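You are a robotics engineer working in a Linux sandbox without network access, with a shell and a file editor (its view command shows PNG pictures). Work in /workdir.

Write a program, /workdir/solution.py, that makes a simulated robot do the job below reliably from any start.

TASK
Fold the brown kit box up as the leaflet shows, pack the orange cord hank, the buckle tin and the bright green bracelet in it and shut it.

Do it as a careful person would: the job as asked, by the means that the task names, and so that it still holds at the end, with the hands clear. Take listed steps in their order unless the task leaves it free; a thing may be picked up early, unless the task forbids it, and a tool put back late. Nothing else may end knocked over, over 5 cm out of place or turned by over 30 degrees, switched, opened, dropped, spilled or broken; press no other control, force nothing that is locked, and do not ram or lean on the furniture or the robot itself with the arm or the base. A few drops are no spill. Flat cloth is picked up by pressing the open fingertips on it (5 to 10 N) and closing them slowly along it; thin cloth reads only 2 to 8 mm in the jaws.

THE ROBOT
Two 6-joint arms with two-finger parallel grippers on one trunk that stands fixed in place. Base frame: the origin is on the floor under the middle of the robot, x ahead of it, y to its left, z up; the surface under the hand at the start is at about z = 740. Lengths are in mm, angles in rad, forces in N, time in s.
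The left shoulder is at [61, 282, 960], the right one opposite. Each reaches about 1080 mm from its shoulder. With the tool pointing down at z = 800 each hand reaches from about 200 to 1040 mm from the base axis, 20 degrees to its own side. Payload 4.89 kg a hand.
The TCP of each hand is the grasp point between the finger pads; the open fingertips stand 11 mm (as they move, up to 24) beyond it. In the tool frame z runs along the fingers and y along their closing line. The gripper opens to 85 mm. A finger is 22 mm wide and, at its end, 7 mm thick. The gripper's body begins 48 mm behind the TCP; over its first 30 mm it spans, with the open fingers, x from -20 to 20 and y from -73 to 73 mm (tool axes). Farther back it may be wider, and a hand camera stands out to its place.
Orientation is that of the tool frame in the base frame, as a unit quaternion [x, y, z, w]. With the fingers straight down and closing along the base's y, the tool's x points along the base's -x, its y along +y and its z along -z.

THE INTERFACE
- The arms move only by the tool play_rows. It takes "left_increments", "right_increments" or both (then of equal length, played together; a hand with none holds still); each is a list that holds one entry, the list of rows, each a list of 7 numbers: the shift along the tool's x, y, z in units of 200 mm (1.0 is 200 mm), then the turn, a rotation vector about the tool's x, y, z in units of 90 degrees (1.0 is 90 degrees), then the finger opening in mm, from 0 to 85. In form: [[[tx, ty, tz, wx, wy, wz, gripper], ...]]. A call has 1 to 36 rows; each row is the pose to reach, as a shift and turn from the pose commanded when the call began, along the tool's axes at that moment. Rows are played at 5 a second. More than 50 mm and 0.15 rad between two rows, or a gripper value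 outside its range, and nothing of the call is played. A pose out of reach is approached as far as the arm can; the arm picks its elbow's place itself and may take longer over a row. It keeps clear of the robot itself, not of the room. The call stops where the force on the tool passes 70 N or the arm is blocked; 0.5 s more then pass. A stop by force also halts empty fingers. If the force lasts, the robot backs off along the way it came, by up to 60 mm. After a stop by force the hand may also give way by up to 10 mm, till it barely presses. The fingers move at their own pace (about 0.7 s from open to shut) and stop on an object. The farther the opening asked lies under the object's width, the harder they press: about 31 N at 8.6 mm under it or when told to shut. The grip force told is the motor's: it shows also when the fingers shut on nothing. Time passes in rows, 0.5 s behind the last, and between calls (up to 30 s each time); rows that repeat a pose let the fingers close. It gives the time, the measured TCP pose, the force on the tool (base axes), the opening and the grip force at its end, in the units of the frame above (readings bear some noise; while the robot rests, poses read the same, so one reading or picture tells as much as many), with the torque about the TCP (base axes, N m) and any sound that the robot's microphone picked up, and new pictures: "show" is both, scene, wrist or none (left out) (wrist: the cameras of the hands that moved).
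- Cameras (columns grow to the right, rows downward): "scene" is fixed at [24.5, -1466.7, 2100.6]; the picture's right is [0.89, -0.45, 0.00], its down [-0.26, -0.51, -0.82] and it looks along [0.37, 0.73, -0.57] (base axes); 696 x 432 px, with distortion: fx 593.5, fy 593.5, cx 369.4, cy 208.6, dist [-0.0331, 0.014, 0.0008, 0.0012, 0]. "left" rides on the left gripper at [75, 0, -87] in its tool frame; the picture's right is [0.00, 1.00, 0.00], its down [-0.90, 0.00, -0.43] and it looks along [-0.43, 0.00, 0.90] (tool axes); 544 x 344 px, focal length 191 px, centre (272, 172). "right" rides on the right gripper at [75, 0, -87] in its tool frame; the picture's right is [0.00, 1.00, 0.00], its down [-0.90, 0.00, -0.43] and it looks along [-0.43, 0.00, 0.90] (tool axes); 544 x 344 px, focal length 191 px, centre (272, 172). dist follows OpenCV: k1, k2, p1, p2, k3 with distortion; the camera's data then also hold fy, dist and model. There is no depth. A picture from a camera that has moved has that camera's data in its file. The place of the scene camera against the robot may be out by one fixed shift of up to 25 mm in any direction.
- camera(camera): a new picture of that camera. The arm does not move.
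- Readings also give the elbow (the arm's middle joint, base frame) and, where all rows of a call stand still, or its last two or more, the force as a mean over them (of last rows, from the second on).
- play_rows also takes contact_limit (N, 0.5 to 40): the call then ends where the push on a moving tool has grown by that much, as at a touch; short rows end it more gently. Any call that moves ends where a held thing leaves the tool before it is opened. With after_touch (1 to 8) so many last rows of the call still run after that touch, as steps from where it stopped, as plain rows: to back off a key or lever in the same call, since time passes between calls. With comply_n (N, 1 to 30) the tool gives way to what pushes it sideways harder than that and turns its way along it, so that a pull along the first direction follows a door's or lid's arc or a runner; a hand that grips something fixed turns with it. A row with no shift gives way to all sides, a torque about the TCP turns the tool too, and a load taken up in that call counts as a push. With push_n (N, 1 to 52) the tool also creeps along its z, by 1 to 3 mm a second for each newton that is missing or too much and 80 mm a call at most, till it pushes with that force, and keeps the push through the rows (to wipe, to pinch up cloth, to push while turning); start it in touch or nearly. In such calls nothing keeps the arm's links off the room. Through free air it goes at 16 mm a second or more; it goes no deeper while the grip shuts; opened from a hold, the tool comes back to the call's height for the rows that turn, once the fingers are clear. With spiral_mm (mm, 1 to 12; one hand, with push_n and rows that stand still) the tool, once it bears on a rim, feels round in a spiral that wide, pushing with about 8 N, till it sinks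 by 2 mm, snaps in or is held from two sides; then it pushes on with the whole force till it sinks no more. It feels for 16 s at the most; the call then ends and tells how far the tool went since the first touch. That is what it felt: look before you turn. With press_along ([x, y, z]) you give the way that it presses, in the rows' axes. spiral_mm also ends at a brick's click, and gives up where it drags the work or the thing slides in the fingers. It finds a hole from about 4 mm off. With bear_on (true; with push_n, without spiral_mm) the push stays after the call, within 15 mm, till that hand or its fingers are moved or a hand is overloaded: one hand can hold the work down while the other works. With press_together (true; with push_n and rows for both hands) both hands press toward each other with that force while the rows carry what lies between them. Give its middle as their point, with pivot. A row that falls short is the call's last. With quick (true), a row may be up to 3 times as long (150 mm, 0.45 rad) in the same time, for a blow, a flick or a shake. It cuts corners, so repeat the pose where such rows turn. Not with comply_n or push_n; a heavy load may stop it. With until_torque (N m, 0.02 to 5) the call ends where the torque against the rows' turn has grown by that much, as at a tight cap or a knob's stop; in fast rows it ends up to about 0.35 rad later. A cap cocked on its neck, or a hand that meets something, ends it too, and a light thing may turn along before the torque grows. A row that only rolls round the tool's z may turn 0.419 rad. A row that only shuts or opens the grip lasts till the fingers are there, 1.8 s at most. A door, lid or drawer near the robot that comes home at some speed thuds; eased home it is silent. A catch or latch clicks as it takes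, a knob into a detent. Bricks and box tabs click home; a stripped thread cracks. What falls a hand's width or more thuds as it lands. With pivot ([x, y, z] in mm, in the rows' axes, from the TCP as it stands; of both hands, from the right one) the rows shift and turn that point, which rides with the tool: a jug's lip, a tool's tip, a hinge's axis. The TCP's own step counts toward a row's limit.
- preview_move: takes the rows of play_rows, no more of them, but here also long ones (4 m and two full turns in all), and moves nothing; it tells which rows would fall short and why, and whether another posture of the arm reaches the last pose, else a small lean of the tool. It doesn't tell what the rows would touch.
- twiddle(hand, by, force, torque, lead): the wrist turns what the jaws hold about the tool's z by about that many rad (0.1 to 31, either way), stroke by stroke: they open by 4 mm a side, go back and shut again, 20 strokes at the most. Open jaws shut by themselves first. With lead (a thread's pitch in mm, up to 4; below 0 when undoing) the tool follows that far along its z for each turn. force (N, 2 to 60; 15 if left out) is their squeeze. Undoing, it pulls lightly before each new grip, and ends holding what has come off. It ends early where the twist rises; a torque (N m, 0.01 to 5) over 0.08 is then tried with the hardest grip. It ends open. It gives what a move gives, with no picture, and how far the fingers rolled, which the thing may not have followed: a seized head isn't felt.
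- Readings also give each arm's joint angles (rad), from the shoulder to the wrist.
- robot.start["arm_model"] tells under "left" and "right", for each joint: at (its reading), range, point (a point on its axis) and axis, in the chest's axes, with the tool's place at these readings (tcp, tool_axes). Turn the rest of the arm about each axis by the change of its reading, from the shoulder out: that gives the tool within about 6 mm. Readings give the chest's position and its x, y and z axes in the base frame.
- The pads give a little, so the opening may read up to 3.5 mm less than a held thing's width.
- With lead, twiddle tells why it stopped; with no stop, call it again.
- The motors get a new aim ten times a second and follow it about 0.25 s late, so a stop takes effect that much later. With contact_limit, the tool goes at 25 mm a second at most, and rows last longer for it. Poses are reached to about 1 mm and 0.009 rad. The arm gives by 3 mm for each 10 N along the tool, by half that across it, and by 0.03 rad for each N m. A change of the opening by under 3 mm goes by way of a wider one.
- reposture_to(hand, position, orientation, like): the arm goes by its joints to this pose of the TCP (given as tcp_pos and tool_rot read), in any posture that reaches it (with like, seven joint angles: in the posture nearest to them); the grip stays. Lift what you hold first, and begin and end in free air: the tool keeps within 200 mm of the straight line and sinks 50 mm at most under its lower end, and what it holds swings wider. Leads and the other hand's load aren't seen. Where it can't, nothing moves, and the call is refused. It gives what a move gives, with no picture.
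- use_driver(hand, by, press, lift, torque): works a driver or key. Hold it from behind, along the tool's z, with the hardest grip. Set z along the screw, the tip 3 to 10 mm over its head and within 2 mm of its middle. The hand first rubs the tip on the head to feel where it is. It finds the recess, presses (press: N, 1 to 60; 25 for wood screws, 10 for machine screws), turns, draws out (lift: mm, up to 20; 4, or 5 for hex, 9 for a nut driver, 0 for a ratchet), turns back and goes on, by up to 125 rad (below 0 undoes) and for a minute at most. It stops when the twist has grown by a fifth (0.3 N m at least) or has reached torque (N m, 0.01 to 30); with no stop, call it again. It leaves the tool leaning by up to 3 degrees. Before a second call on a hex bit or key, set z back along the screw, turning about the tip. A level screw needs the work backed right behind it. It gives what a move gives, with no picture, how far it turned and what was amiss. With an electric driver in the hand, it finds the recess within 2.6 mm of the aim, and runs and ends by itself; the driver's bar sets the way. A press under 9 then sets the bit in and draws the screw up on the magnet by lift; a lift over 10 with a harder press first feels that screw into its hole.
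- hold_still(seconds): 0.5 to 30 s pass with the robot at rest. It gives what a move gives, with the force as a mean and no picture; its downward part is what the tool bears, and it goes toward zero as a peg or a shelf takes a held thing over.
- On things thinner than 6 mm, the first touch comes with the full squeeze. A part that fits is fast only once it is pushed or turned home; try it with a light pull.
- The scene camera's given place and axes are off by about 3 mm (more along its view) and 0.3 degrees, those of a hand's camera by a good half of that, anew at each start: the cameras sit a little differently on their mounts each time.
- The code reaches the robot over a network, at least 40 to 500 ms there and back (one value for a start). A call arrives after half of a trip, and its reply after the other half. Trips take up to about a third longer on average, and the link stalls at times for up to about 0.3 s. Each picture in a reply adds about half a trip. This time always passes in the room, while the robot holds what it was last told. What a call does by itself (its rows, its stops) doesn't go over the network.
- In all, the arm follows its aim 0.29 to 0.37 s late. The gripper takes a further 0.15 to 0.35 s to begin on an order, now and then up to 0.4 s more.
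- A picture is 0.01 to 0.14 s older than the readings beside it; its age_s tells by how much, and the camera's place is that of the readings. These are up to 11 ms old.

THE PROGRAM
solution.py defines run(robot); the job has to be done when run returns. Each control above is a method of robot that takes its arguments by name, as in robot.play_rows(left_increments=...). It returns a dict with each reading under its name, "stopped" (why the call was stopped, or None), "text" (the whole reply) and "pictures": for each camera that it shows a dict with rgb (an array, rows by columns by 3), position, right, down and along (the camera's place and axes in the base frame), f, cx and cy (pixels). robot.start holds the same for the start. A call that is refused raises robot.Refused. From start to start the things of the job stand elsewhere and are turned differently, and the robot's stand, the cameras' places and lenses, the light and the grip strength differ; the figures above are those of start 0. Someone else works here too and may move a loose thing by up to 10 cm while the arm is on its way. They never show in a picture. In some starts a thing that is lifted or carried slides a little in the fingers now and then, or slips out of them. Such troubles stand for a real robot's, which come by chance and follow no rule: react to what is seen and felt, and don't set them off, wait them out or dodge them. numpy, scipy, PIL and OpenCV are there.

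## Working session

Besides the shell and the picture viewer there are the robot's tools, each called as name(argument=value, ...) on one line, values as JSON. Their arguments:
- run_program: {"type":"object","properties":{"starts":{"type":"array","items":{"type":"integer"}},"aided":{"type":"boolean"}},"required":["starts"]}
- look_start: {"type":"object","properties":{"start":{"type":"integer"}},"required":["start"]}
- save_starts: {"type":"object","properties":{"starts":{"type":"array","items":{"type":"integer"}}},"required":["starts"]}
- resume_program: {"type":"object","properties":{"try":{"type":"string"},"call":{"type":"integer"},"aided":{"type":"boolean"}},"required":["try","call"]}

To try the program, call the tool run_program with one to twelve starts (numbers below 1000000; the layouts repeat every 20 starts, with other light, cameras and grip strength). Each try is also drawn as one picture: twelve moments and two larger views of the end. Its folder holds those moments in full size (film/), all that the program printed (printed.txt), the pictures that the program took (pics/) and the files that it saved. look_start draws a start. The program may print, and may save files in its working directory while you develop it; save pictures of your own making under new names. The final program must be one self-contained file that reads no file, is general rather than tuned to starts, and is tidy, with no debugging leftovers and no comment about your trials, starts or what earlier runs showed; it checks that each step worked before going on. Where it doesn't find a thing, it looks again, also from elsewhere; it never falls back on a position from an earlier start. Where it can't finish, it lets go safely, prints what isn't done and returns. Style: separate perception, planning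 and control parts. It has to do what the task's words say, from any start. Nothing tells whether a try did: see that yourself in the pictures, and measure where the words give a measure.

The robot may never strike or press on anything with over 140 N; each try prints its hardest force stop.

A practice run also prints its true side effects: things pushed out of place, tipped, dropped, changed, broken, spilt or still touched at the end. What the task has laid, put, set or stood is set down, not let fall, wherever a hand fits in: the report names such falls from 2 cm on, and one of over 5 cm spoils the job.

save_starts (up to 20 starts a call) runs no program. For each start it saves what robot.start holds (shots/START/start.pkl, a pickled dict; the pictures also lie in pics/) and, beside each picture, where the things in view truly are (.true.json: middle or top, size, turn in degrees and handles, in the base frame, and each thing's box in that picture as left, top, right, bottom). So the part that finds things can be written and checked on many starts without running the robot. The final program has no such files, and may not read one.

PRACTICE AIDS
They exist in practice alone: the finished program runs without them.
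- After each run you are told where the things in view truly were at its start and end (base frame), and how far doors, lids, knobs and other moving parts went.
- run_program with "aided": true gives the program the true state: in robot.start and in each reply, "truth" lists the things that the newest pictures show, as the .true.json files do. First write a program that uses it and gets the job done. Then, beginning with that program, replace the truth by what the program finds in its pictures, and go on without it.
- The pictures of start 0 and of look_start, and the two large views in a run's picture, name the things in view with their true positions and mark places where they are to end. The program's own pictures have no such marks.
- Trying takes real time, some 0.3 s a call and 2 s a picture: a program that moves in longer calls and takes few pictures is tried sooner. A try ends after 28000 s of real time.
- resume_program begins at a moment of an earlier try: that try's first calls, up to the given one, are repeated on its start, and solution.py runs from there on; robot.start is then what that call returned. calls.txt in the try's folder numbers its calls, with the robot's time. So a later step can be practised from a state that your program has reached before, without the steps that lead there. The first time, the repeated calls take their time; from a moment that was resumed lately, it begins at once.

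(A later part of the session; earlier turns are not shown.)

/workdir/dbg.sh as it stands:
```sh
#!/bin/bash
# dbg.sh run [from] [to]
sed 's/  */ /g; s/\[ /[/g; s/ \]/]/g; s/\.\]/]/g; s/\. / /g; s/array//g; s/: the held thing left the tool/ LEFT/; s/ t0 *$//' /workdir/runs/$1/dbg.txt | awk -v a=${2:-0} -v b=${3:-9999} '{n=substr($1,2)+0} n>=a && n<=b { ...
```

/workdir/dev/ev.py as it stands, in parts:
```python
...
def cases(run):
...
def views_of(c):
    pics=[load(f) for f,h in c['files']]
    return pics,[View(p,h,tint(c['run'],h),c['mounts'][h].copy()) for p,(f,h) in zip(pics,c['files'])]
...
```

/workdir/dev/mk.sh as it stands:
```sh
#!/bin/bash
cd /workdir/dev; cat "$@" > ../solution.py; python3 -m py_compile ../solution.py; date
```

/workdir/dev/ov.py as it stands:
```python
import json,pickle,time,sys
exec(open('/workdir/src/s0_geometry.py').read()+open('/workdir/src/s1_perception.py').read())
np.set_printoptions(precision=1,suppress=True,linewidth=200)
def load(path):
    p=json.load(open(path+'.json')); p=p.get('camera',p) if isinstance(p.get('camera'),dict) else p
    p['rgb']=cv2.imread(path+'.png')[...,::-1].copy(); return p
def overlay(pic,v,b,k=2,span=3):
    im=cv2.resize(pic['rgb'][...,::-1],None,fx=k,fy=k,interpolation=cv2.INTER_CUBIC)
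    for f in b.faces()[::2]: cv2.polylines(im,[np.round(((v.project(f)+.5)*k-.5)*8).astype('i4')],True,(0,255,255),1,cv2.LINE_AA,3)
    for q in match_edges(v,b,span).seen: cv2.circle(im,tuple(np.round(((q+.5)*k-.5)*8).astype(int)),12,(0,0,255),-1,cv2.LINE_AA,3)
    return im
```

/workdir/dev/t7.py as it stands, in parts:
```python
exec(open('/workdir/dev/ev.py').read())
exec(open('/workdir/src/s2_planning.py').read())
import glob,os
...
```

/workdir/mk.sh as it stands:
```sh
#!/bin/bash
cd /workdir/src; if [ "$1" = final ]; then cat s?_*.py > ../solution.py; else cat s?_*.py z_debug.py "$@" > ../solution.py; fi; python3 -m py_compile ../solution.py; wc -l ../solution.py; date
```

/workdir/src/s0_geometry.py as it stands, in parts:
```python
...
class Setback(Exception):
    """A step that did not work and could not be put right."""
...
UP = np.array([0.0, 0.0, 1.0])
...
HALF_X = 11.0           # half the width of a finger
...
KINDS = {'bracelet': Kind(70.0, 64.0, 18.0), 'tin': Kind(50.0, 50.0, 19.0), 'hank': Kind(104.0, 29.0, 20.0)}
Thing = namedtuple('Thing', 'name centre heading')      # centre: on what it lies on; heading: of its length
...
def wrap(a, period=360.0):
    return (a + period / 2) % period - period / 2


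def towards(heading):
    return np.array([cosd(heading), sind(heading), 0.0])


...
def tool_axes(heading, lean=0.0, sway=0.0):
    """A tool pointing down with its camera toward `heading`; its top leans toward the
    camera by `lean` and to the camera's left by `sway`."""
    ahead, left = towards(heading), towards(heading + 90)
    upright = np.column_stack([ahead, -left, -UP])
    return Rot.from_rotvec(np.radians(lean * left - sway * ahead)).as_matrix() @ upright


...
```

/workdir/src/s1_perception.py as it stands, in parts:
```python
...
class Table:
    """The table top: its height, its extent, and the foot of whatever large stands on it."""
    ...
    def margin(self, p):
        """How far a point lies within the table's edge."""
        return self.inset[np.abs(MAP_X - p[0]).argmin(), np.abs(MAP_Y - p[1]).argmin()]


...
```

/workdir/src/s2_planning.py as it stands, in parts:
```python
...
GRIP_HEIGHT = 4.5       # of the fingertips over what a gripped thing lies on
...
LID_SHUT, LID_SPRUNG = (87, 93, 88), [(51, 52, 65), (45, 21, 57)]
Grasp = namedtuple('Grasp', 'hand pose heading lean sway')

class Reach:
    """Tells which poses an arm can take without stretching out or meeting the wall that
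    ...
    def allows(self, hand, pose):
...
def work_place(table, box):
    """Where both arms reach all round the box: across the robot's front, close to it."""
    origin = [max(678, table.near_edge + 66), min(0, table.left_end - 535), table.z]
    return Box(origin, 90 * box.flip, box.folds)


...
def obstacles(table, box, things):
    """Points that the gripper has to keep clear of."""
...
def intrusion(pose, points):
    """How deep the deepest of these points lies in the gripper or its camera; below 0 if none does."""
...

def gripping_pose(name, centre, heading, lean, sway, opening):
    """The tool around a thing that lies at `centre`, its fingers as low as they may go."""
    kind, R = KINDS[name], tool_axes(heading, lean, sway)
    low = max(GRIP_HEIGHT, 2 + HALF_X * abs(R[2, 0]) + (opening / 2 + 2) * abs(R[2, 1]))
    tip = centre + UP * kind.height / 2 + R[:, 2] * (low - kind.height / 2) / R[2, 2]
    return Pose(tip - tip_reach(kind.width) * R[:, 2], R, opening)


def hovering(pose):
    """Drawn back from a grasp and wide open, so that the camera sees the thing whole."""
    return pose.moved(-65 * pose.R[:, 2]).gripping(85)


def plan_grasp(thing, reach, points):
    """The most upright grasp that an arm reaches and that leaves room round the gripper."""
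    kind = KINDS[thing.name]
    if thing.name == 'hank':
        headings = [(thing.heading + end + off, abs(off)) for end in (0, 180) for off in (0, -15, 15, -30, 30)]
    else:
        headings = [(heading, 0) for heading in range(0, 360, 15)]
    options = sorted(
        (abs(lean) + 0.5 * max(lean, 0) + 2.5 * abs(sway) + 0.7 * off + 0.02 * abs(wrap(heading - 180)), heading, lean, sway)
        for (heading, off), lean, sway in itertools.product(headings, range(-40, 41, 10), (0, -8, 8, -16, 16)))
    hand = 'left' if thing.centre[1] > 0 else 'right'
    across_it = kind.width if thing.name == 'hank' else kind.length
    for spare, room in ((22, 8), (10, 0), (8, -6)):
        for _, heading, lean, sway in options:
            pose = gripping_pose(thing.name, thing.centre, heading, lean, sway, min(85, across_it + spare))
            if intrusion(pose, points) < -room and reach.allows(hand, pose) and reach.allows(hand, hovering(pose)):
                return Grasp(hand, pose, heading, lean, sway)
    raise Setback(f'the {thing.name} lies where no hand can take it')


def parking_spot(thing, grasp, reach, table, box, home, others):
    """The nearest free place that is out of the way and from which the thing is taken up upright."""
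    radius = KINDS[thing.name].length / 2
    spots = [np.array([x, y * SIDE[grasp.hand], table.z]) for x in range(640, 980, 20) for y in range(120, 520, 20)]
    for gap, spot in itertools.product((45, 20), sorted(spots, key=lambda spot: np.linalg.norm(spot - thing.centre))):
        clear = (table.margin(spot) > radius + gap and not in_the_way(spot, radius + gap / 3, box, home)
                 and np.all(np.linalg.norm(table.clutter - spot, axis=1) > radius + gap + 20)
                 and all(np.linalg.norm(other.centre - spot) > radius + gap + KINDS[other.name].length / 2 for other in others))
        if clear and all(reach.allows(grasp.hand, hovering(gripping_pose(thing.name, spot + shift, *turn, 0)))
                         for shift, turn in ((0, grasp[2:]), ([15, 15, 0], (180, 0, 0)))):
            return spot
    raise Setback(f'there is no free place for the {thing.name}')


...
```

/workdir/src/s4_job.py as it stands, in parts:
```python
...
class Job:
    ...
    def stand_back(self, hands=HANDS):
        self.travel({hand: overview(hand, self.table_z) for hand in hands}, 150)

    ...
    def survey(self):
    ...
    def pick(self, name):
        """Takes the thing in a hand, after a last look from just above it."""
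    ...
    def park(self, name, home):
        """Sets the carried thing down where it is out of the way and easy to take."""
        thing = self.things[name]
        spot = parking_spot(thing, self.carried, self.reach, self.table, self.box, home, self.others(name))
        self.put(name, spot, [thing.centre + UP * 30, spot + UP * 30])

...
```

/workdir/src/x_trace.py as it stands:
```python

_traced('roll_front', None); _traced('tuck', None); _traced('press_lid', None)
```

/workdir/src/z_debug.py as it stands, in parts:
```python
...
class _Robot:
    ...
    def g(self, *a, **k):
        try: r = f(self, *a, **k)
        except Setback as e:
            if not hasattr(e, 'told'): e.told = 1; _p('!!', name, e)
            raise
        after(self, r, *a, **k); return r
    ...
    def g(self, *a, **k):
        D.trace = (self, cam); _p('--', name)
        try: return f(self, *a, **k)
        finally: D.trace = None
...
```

```bash
cd /workdir && cat > dev/moved.py <<'P'
import pickle,glob,os,re,sys,numpy as np
N=('orange cord hank','buckle tin','bright green bracelet','box')
for p in sorted(glob.glob('runs/0*_start*/log.pkl')):
    run=p.split('/')[1]
    if run[:3] not in sys.argv[1:] or not os.path.exists(f'runs/{run}/dbg.txt'): continue
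    L=pickle.load(open(p,'rb')); txt=open(f'runs/{run}/dbg.txt').read()
    picks=[(int(n),k) for n,k in re.findall(r'#(\d+) \d+s picked (\w+)',txt)]
    last={};out=[]
    for e in L:
        for k,t in (e.get('truth') or {}).items():
            if k in N[:3]:
                c=np.array(t['centre'][:2])
                if k in last and np.linalg.norm(c-last[k][1])>8 and not any(last[k][0]<=n<=e['n'] and w in k for n,w in picks): out.append(f"{k.split()[-1]} #{last[k][0]}-{e['n']} {last[k][1]}+{c-last[k][1]}")
                last[k]=(e['n'],c)
    print(run,out if out else '',end='; ')
P
python3 dev/moved.py 036 037 038 044 047 048; ./dbg.sh 048_start37 | grep -E 'table|thing'; sed -n '200,207p' runs/048_start37/calls.txt
```

```text
037_start1 ['bracelet #256-265 [ 818. -380.]+[-107.  393.]', 'tin #274-284 [ 660. -401.]+[-29. 412.]', 'hank #293-302 [881. 345.]+[-205. -389.]', 'tin #348-351 [631.  15.]+[ 1. -8.]', 'bracelet #348-351 [711.  16.]+[ 1. -8.]', 'hank #351-359 [677. -48.]+[ -2. -19.]', 'tin #351-359 [632.   7.]+[ -1. -17.]', 'bracelet #351-359 [712.   8.]+[ -1. -17.]']; 037_start4 ['bracelet #238-247 [ 784. -337.]+[-75. 323.]', 'tin #282-291 [ 920. -241.]+[-291.  229.]', 'hank #300-310 [900. 381.]+[-225. -335.]']; 038_start17 ['bracelet #213-220 [1042.  -85.]+[-52.  -2.]', 'bracelet #240-247 [ 944. -340.]+[-227.  198.]', 'bracelet #258-267 [ 718. -141.]+[  2. 132.]', 'tin #278-287 [ 858. -269.]+[-216.  260.]', 'hank #311-318 [900. 479.]+[ -9. -79.]', 'hank #327-336 [891. 400.]+[-205. -352.]']; 038_start18 ; 038_start3 ['bracelet #238-247 [ 920. -201.]+[-195.  208.]', 'tin #256-266 [ 699. -400.]+[-52. 410.]', 'hank #275-284 [866. 345.]+[-177. -390.]']; 038_start7 ['bracelet #238-247 [ 939. -277.]+[-219.  291.]', 'tin #256-266 [ 778. -360.]+[-133.  372.]', 'hank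 #289-298 [940. 479.]+[-250. -521.]']; 044_start0 ['bracelet #218-222 [ 942. -225.]+[-36. -44.]', 'bracelet #228-237 [ 906. -272.]+[-194.  263.]', 'tin #248-257 [ 810. -230.]+[-174.  224.]', 'hank #280-290 [880. 419.]+[-199. -369.]']; 044_start10 ['bracelet #226-235 [ 834. -329.]+[-124.  322.]', 'tin #244-253 [ 880. -219.]+[-247.  211.]', 'hank #262-272 [787. 488.]+[-110. -437.]']; 044_start2 ['bracelet #255-264 [ 912. -329.]+[-204.  318.]', 'tin #274-283 [ 758. -276.]+[-125.  268.]', 'hank #307-317 [859. 419.]+[-180. -373.]', 'hank #335-350 [679.  46.]+[-1. -8.]', 'tin #335-350 [633.  -8.]+[-1. -8.]', 'bracelet #335-350 [709. -11.]+[-1. -9.]']; 044_start5 ; 044_start6 ['bracelet #260-269 [ 924. -294.]+[-213.  303.]', 'tin #279-289 [ 761. -358.]+[-128.  365.]', 'hank #299-306 [942. 339.]+[-188. -140.]', 'hank #315-324 [754. 199.]+[ -78. -246.]']; 044_start8 ['bracelet #232-239 [ 781. -310.]+[-68. 169.]', 'bracelet #248-257 [ 715. -139.]+[ -3. 128.]', 'tin #267-276 [ 879. -219.]+[-245.  208.]', 'hank #285-295 [885. 441.]+[-208. -394.]']; 044_start9 ['tin #137-161 [ 759. -240.]+[  5. -55.]', 'bracelet #243-252 [ 937. -302.]+[-232.  286.]', 'tin #265-274 [ 764. -297.]+[-135.  280.]', 'hank #283-293 [924. 376.]+[-249. -333.]']; 047_start11 ['bracelet #225-234 [ 913. -188.]+[-193.  199.]', 'tin #243-253 [ 779. -359.]+[-135.  370.]', 'hank #262-271 [887. 475.]+[-198. -518.]']; 047_start12 ['bracelet #242-251 [ 909. -362.]+[-192.  344.]', 'tin #261-270 [ 755. -313.]+[-119.  298.]', 'hank #280-290 [779. 381.]+[ -97. -339.]']; 047_start13 ['bracelet #245-254 [ 798. -238.]+[-75. 226.]', 'tin #265-274 [ 916. -200.]+[-268.  184.]', 'hank #285-294 [900. 375.]+[-212. -328.]']; 047_start14 ['bracelet #243-252 [ 919. -296.]+[-212.  286.]', 'tin #261-270 [ 777. -323.]+[-145.  312.]', 'hank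 #279-289 [882. 380.]+[-207. -334.]']; 047_start15 ['bracelet #282-292 [ 777. -420.]+[-69. 433.]', 'tin #303-313 [ 656. -398.]+[-23. 409.]', 'hank #337-346 [820. 360.]+[-143. -403.]', 'hank #360-365 [677. -43.]+[ 0. 20.]', 'tin #360-365 [633.  11.]+[ 0. 18.]', 'bracelet #360-365 [708.  13.]+[ 0. 19.]', 'hank #365-378 [677. -23.]+[ -5. 119.]', 'tin #365-378 [633.  29.]+[ -6. 118.]', 'bracelet #365-378 [708.  32.]+[ -5. 116.]', 'bracelet #399-416 [704. 148.]+[0. 9.]']; 047_start16 ['bracelet #271-280 [ 883. -276.]+[-176.  262.]', 'tin #289-298 [ 756. -280.]+[-123.  268.]', 'hank #307-316 [931. 299.]+[-254. -253.]']; 047_start18 ['bracelet #216-220 [1020. -161.]+[-74. -59.]', 'bracelet #227-236 [ 946. -220.]+[-239.  214.]', 'tin #247-256 [ 759. -319.]+[-126.  311.]', 'hank #280-290 [938. 439.]+[-262. -391.]']; 047_start19 ['bracelet #233-242 [ 940. -281.]+[-228.  268.]', 'tin #253-262 [ 847. -224.]+[-210.  209.]', 'hank #272-282 [799. 418.]+[-116. -378.]']; 047_start5 ['bracelet #7-14 [ 878. -168.]+[-11. -54.]', 'bracelet #254-263 [ 884. -242.]+[-174.  228.]', 'tin #272-281 [ 760. -240.]+[-128.  226.]', 'hank #291-301 [834. 496.]+[-158. -452.]']; 048_start20 ['bracelet #209-218 [ 942. -227.]+[-231.  214.]', 'tin #227-236 [ 809. -230.]+[-176.  220.]', 'hank #259-269 [881. 420.]+[-201. -373.]']; 048_start21 ['bracelet #254-263 [ 876. -359.]+[-169.  376.]', 'tin #273-283 [ 757. -360.]+[-127.  375.]', 'hank #292-301 [881. 345.]+[-206. -384.]']; 048_start22 ; 048_start23 ['bracelet #211-214 [ 967. -113.]+[38.  4.]', 'bracelet #214-216 [1005. -109.]+[27.  3.]', 'bracelet #236-245 [ 919. -202.]+[-197.  208.]', 'tin #254-264 [ 717. -398.]+[-75. 405.]', 'hank #273-282 [866. 345.]+[-179. -391.]', 'hank #297-310 [687. -46.]+[0. 9.]', 'tin #297-310 [642.   7.]+[-1. 10.]', 'bracelet #297-310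 [722.   6.]+[-1. 10.]']; 048_start24 ['bracelet #231-240 [ 784. -342.]+[-68. 330.]', 'tin #265-274 [ 922. -240.]+[-286.  227.]', 'hank #284-294 [923. 358.]+[-242. -312.]']; 048_start25 ['bracelet #243-252 [ 918. -201.]+[-207.  191.]', 'tin #261-270 [ 778. -239.]+[-146.  229.]', 'hank #279-289 [834. 497.]+[-157. -447.]']; 048_start27 ['bracelet #247-256 [ 940. -278.]+[-218.  290.]', 'tin #267-277 [ 779. -360.]+[-135.  372.]', 'hank #287-297 [946. 510.]+[-256. -552.]']; 048_start35 ['bracelet #250-260 [ 760. -417.]+[-58. 431.]', 'tin #269-279 [ 662. -461.]+[-34. 471.]', 'hank #303-312 [820. 359.]+[-148. -401.]']; 048_start37 ['bracelet #202-206 [1042.  -85.]+[80.  2.]']; 048_start39 ; #4  thing hank r None true [912.0, 544.0, 750.0] tilt0
#4  table 624.0 636.0 1362 {'bracelet': ([1041.2, -82.3]), 'tin': ([860.3, -268.2]), 'hank': ([910.1, 544.9])}
#206  thing bracelet r [1121.6 -83.2] err[-0.4 -0.2] z749 tilt0
200 540.8 s play_rows
201 541.0 s camera
202 541.2 s camera
203 545.9 s play_rows
204 551.6 s play_rows
205 552.7 s play_rows
206 552.9 s camera
207 560.2 s play_rows
```

```bash
cd /workdir && python3 - <<'P'
p='src/s2_planning.py'; s=open(p).read()
s=s.replace("Grasp = namedtuple('Grasp', 'hand pose heading lean sway')","Grasp = namedtuple('Grasp', 'hand pose heading lean sway short')")
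s=s.replace('''def gripping_pose(name, centre, heading, lean, sway, opening):
    """The tool around a thing that lies at `centre`, its fingers as low as they may go."""
    kind, R = KINDS[name], tool_axes(heading, lean, sway)
    low = max(GRIP_HEIGHT, 2 + HALF_X * abs(R[2, 0]) + (opening / 2 + 2) * abs(R[2, 1]))
    tip = centre + UP * kind.height / 2 + R[:, 2] * (low - kind.height / 2) / R[2, 2]
''','''def gripping_pose(name, centre, heading, lean, sway, short, opening):
    """The tool around a thing that lies at `centre`, its fingers as low as they may go; leaning
    fingers may stop `short` of its middle."""
    kind, R = KINDS[name], tool_axes(heading, lean, sway)
    low = max(GRIP_HEIGHT, 2 + HALF_X * abs(R[2, 0]) + (opening / 2 + 2) * abs(R[2, 1]))
    middle = centre + UP * kind.height / 2 + np.sign(lean) * short * towards(heading)
    tip = middle + R[:, 2] * (low - kind.height / 2) / R[2, 2]
''')
old=s[s.index("    options = sorted(\n        (abs(lean)"):s.index("    raise Setback(f'the {thing.name} lies where")]
new='''    leans = [(lean, 0) for lean in range(-50, 41, 10)]
    leans += [(lean, share * kind.length) for lean in (-50, 40) for share in (0.17, 0.32)]
    options = sorted(
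        (abs(lean) + 0.5 * max(lean, 0) + 2.5 * abs(sway) + 0.7 * off + 4 * short + 0.02 * abs(wrap(heading - 180)),
         heading, lean, sway, short)
        for (heading, off), (lean, short), sway in itertools.product(headings, leans, (0, -8, 8, -16, 16)))
    hand = 'left' if thing.centre[1] > 0 else 'right'
    across_it = kind.width if thing.name == 'hank' else kind.length
    for spare, room in ((22, 8), (10, 0), (8, -6)):
        for _, *way in options:
            pose = gripping_pose(thing.name, thing.centre, *way, min(85, across_it + spare))
            if intrusion(pose, points) < -room and reach.allows(hand, pose) and reach.allows(hand, hovering(pose)):
                return Grasp(hand, pose, *way)
'''
s=s.replace(old,new).replace("([15, 15, 0], (180, 0, 0))","([15, 15, 0], (180, 0, 0, 0))")
open(p,'w').write(s)
P
cat > dev/t9.py <<'P'
exec(open('/workdir/dev/ev.py').read())
exec(open('/workdir/src/s2_planning.py').read())
import glob,json,time
from multiprocessing import Pool
NAMES={'hank':'orange cord hank','tin':'buckle tin','bracelet':'bright green bracelet'}
def job(st):
    run=[p.split('/')[-1] for s in (st,st+20) for p in sorted(glob.glob(f'/workdir/runs/04[478]_start{s}'))][-1]
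    c=cases(run)[0]; pics,vs=views_of(c); table=Table(vs,740.); d=pickle.load(open(f'/workdir/shots/{st}/start.pkl','rb')); R=Reach(d,table); T={}
    for cam in ('scene','left','right'):
        for t in json.load(open(f'/workdir/shots/{st}/pics/000_{cam}.true.json'))['things']: T[t['name']]=t
    TH={n:Thing(n,np.array([*T[k]['centre'][:2],740.]),T[k]['yaw']) for n,k in NAMES.items()}
    home=work_place(table,c['got']); out=[]; worst=0
    for n,t in TH.items():
        if np.hypot(t.centre[0]-60,abs(t.centre[1])-420)<830 and t.centre[1]<430: continue
        s=''
        for a in range(0,360,45):
            t2=t._replace(centre=t.centre+85*towards(a))
            if table.margin(t2.centre)<30 or np.linalg.norm(table.clutter-t2.centre,axis=1).min()<KINDS[n].width/2+5: s+=' .'; continue
            t0=time.time()
            try: g=plan_grasp(t2,R,obstacles(table,home,[o for o in TH.values() if o is not t and np.linalg.norm(o.centre-t2.centre)>70])); s+=f' {g.lean}'+('s%d'%g.short if g.short else '')
            except Setback: s+=' X'
            worst=max(worst,time.time()-t0)
        out.append(f'{n[0]}{t.centre[:2].astype(int)}{s}')
    return f'{st} '+' | '.join(out)+f' t{worst:.0f}'
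with Pool(4) as p:
    for o in p.map(job,range(20)): print(o)
P
time python3 dev/t9.py
```

```text
0 h[889 453] 0 -20 -20 -20 0 0 0 0 | b[ 942 -225] -20 -20 -10 0 0 0 0 -10 t1
1  t0
2 h[910 491] 0 -20 . -30 -10 0 0 10 | b[ 912 -328] -10 -10 0 0 0 0 0 -10 t3
3 b[ 967 -113] -40 -40 -20 -10 0 0 -10 20 t1
4 h[893 331] -10 0 -10 -10 0 0 0 0 | t[ 967 -237] . 20 -10 0 0 0 -10 -20 t1
5 h[834 496] 0 0 -10 -20 0 0 0 0 | b[ 878 -168] -10 -10 0 0 0 0 0 0 t1
6 h[970 308] 30 20 0 0 0 0 -10 -40 | b[ 924 -295] . . 0 0 0 0 0 -10 t1
7 h[945 510] 0 -20 -20 -20 0 0 0 0 | b[ 996 -236] -40 -30 -20 0 0 0 -10 -30 t3
8 h[885 441] -10 -20 -20 -20 0 0 0 0 t0
9 h[923 377] -30 0 0 0 0 0 0 0 | b[ 937 -300] -20 -10 0 0 0 0 0 -10 t1
10 h[787 487] 0 -20 -20 -10 0 0 0 0 t0
11 h[887 475] -10 -10 -20 -10 0 0 0 0 | b[ 913 -189] -20 -10 0 0 0 0 0 -10 t1
12 b[ 909 -359] -10 -10 0 0 0 0 0 0 t0
13 h[902 372] 10 0 10 0 0 0 0 0 | t[ 916 -201] -20 -10 0 0 0 0 0 -10 t1
14 b[ 904 -292] -10 -10 0 0 0 0 0 0 t1
15  t0
16 h[932 300] . -10 0 0 0 0 0 -20 | b[ 883 -274] -10 0 0 0 0 0 0 0 t0
17 h[912 544] 20 -40 . -30 0 0 0 10 | b[1042  -85] X . . -30 10 -20 -30 -50 t11
18 h[995 408] -30 -20 10 0 0 0 . . | b[1020 -161] -50 . . . -10 -10 -20 -40 t1
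19 b[ 955 -138] . -30 -20 0 0 0 -10 -20 t0
real	0m44.253s
user	0m45.867s
sys	0m19.020s
```

```bash
cd /workdir && cat > src/x_far.py <<'P'

_gp = gripping_pose
_al = Reach.allows
def _run(robot):
    j = Job(robot); j.survey(); home = work_place(j.table, j.box)
    for name, lean, short in (('bracelet', -50, 22.4), ('tin', 40, 16)):
        def pg(thing, reach, points):
            for h in sorted(range(0, 360, 15), key=lambda h: abs(wrap(h - (15 if lean < 0 else 195)))):
                pose = gripping_pose(name, thing.centre, h, lean, 0, short, 85)
                if reach.allows('right', pose) and reach.allows('right', hovering(pose)) and intrusion(pose, points) < 0: return Grasp('right', pose, h, lean, 0, short)
            raise Setback('none')
        globals()['plan_grasp'] = pg
        j.pick(name); j.park(name, home)
    j.stand_back()
P
./mk.sh x_far.py
```

```text
1723 ../solution.py
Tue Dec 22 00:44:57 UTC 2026
```

run_program(starts=[57], aided=true)

```text
start 57: the program ran to its end; ended at 66 s after 32 calls; force stops 0; side effects: none; picture: runs/052_start57/film.png
truly, at the start (base frame, mm): brown kit box middle [820.0, 1.0, 741.0], turned -7.0 degrees; orange cord hank middle [912.0, 544.0, 750.0], turned 27.0 degrees; brown kit box inside top [820.0, 3.0, 743.0], turned -7.0 degrees; buckle tin middle [858.0, -270.0, 749.0], turned 108.0 degrees; bright green bracelet middle [1042.0, -85.0, 749.0], turned 7.0 degrees; brown kit box left front ear middle [697.0, -86.0, 741.0], turned to -0.0 degrees (shut 90.0, open 0.0); brown kit box inner wall middle [800.0, -151.0, 741.0], turned to 0.0 degrees (shut 90.0, open 0.0); brown kit box wall top middle [803.0, -125.0, 741.0], turned to -0.0 degrees (shut 90.0, open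 0.0); brown kit box front wall middle [807.0, -98.0, 741.0], turned to -0.0 degrees (shut 90.0, open 0.0); brown kit box left lid wing middle [745.0, 211.0, 741.0], turned to 0.0 degrees (shut 90.0, open 0.0); brown kit box lid flap middle [856.0, 285.0, 741.0], turned to 0.0 degrees (shut 90.0, open 0.0); brown kit box left side middle [710.0, 15.0, 741.0], turned to 0.0 degrees (shut 90.0, open 0.0); brown kit box left back ear middle [723.0, 114.0, 741.0], turned to 0.0 degrees (shut 90.0, open 0.0); brown kit box right front ear middle [916.0, -114.0, 741.0], turned to -0.0 degrees (shut 90.0, open 0.0); brown kit box lid middle [844.0, 195.0, 741.0], turned to 0.0 degrees (shut 90.0, open 0.0); brown kit box back wall middle [832.0, 101.0, 741.0], turned to -0.0 degrees (shut 90.0, open 0.0)
truly, at the end (base frame, mm): brown kit box middle [820.0, 1.0, 741.0], turned -7.0 degrees; orange cord hank middle [912.0, 544.0, 750.0], turned 27.0 degrees; brown kit box inside top [820.0, 3.0, 743.0], turned -7.0 degrees; buckle tin middle [853.0, -262.0, 749.0], turned 108.0 degrees; bright green bracelet middle [1060.0, -85.0, 749.0], turned -31.0 degrees
truly, parts that move: brown kit box left front ear turns from 90 (shut) to 0 (open) degrees: -0 at the start, -0 to -0 on the way, -0 at the end; brown kit box inner wall turns from 90 (shut) to 0 (open) degrees: 0 at the start, 0 to 0 on the way, 0 at the end; brown kit box wall top turns from 90 (shut) to 0 (open) degrees: -0 at the start, -0 to -0 on the way, -0 at the end; brown kit box front wall turns from 90 (shut) to 0 (open) degrees: -0 at the start, -0 to -0 on the way, -0 at the end; brown kit box left lid wing turns from 90 (shut) to 0 (open) degrees: 0 at the start, 0 to 0 on the way, 0 at the end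; brown kit box lid flap turns from 90 (shut) to 0 (open) degrees: 0 at the start, 0 to 0 on the way, 0 at the end; brown kit box left side turns from 90 (shut) to 0 (open) degrees: 0 at the start, 0 to 0 on the way, 0 at the end; brown kit box left back ear turns from 90 (shut) to 0 (open) degrees: 0 at the start, 0 to 0 on the way, 0 at the end
```

```bash
cd /workdir && ./dbg.sh 052_start57
```

```text
#4  box lr [819.8 0.1] 82.8 q0.98 err[-0.1 -0.9] -0.2
#4  thing hank l None true [912.0, 544.0, 750.0] tilt0
#4  table 622.0 638.0 1362 {'bracelet': ([1038.2, -86.5]), 'tin': ([860., -270]), 'hank': ([909.7, 539.6])}
#7  thing bracelet r [1038.4 -87.6] err[-3.6 -2.6] z749 tilt0
#10  picked bracelet right [45 -50 0 22] w 45.0
#11  >> row 4 (right hand) LEFT
#13  !! carry stopped in row 4 (right hand) LEFT; the commanded pose is now the measured one
#17  thing bracelet r [1057.3 -86.4] err[-2.7 -1.4] z749 tilt0
#19  thing tin r [866.5 -268.3] err[8.5 1.7] z749 tilt0
#22  picked tin right [195 40 0 16] w 47.4
#31  thing tin r [861 -259.8] err[8 2.2] z749 tilt0
#32  end cpu 10
```

```bash
cd /workdir && sed -i 's/for share in (0.17, 0.32)/for share in (0.1, 0.2)/' src/s2_planning.py && sed -i "s/(('bracelet', -50, 22.4), ('tin', 40, 16))/(('bracelet', -50, 14), ('tin', -50, 10))/" src/x_far.py && ./mk.sh x_far.py
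```

```text
1723 ../solution.py
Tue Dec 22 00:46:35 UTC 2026
```

run_program(starts=[57], aided=true)

```text
start 57: the program ran to its end; ended at 69 s after 37 calls; force stops 0; side effects: none; picture: runs/053_start57/film.png
truly, at the start (base frame, mm): brown kit box middle [820.0, 1.0, 741.0], turned -7.0 degrees; orange cord hank middle [912.0, 544.0, 750.0], turned 27.0 degrees; brown kit box inside top [820.0, 3.0, 743.0], turned -7.0 degrees; buckle tin middle [858.0, -270.0, 749.0], turned 108.0 degrees; bright green bracelet middle [1042.0, -85.0, 749.0], turned 7.0 degrees; brown kit box left front ear middle [697.0, -86.0, 741.0], turned to -0.0 degrees (shut 90.0, open 0.0); brown kit box inner wall middle [800.0, -151.0, 741.0], turned to 0.0 degrees (shut 90.0, open 0.0); brown kit box wall top middle [803.0, -125.0, 741.0], turned to -0.0 degrees (shut 90.0, open 0.0); brown kit box front wall middle [807.0, -98.0, 741.0], turned to -0.0 degrees (shut 90.0, open 0.0); brown kit box left lid wing middle [745.0, 211.0, 741.0], turned to 0.0 degrees (shut 90.0, open 0.0); brown kit box lid flap middle [856.0, 285.0, 741.0], turned to 0.0 degrees (shut 90.0, open 0.0); brown kit box left side middle [710.0, 15.0, 741.0], turned to 0.0 degrees (shut 90.0, open 0.0); brown kit box left back ear middle [723.0, 114.0, 741.0], turned to 0.0 degrees (shut 90.0, open 0.0); brown kit box right front ear middle [916.0, -114.0, 741.0], turned to -0.0 degrees (shut 90.0, open 0.0); brown kit box lid middle [844.0, 195.0, 741.0], turned to 0.0 degrees (shut 90.0, open 0.0); brown kit box back wall middle [832.0, 101.0, 741.0], turned to -0.0 degrees (shut 90.0, open 0.0)
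truly, at the end (base frame, mm): brown kit box middle [820.0, 1.0, 741.0], turned -7.0 degrees; orange cord hank middle [912.0, 544.0, 750.0], turned 27.0 degrees; brown kit box inside top [820.0, 3.0, 743.0], turned -7.0 degrees; buckle tin middle [920.0, -212.0, 749.0], turned 121.0 degrees; bright green bracelet middle [946.0, -338.0, 749.0], turned 7.0 degrees
truly, parts that move: brown kit box left front ear turns from 90 (shut) to 0 (open) degrees: -0 at the start, -0 to -0 on the way, -0 at the end; brown kit box inner wall turns from 90 (shut) to 0 (open) degrees: 0 at the start, 0 to 0 on the way, 0 at the end; brown kit box wall top turns from 90 (shut) to 0 (open) degrees: -0 at the start, -0 to -0 on the way, -0 at the end; brown kit box front wall turns from 90 (shut) to 0 (open) degrees: -0 at the start, -0 to -0 on the way, -0 at the end; brown kit box left lid wing turns from 90 (shut) to 0 (open) degrees: 0 at the start, 0 to 0 on the way, 0 at the end; brown kit box lid flap turns from 90 (shut) to 0 (open) degrees: 0 at the start, 0 to 0 on the way, 0 at the end; brown kit box left side turns from 90 (shut) to 0 (open) degrees: 0 at the start, 0 to 0 on the way, 0 at the end; brown kit box left back ear turns from 90 (shut) to 0 (open) degrees: 0 at the start, 0 to 0 on the way, 0 at the end
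```

```bash
cd /workdir && ./dbg.sh 053_start57
```

```text
#4  box lr [819.7 0.1] 82.8 q0.98 err[-0.2 -0.9] -0.2
#4  thing hank l None true [912.0, 544.0, 750.0] tilt0
#4  table 624.0 638.0 1352 {'bracelet': ([1038.7, -85.9]), 'tin': ([860 , -269.6]), 'hank': ([910.1, 540.5])}
#6  thing bracelet r [1038.5 -87.4] err[-3.5 -2.4] z749 tilt0
#9  picked bracelet right [45 -50 0 14] w 58.2
#18  thing bracelet r [942.2 -340.7] err[-3.8 -2.7] z749 tilt0
#20  thing tin r [883.2 -235.6] err[-6.8 -9.6] z749 tilt0
#23  thing tin r [891.7 -223.8] err[-1.3 -1.8] z749 tilt0
#26  thing tin r [892 -223.8] err[-1 -1.8] z749 tilt0
#29  picked tin right [30 -50 0 10] w 42.6
#30  >> row 3 (right hand) LEFT
#32  !! carry stopped in row 3 (right hand) LEFT; the commanded pose is now the measured one
#36  thing tin r [919 -213.4] err[-1 -1.4] z749 tilt0
#37  end cpu 7
```

```bash
cd /workdir && ./mk.sh x_trace.py
```

```text
1711 ../solution.py
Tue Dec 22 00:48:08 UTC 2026
```

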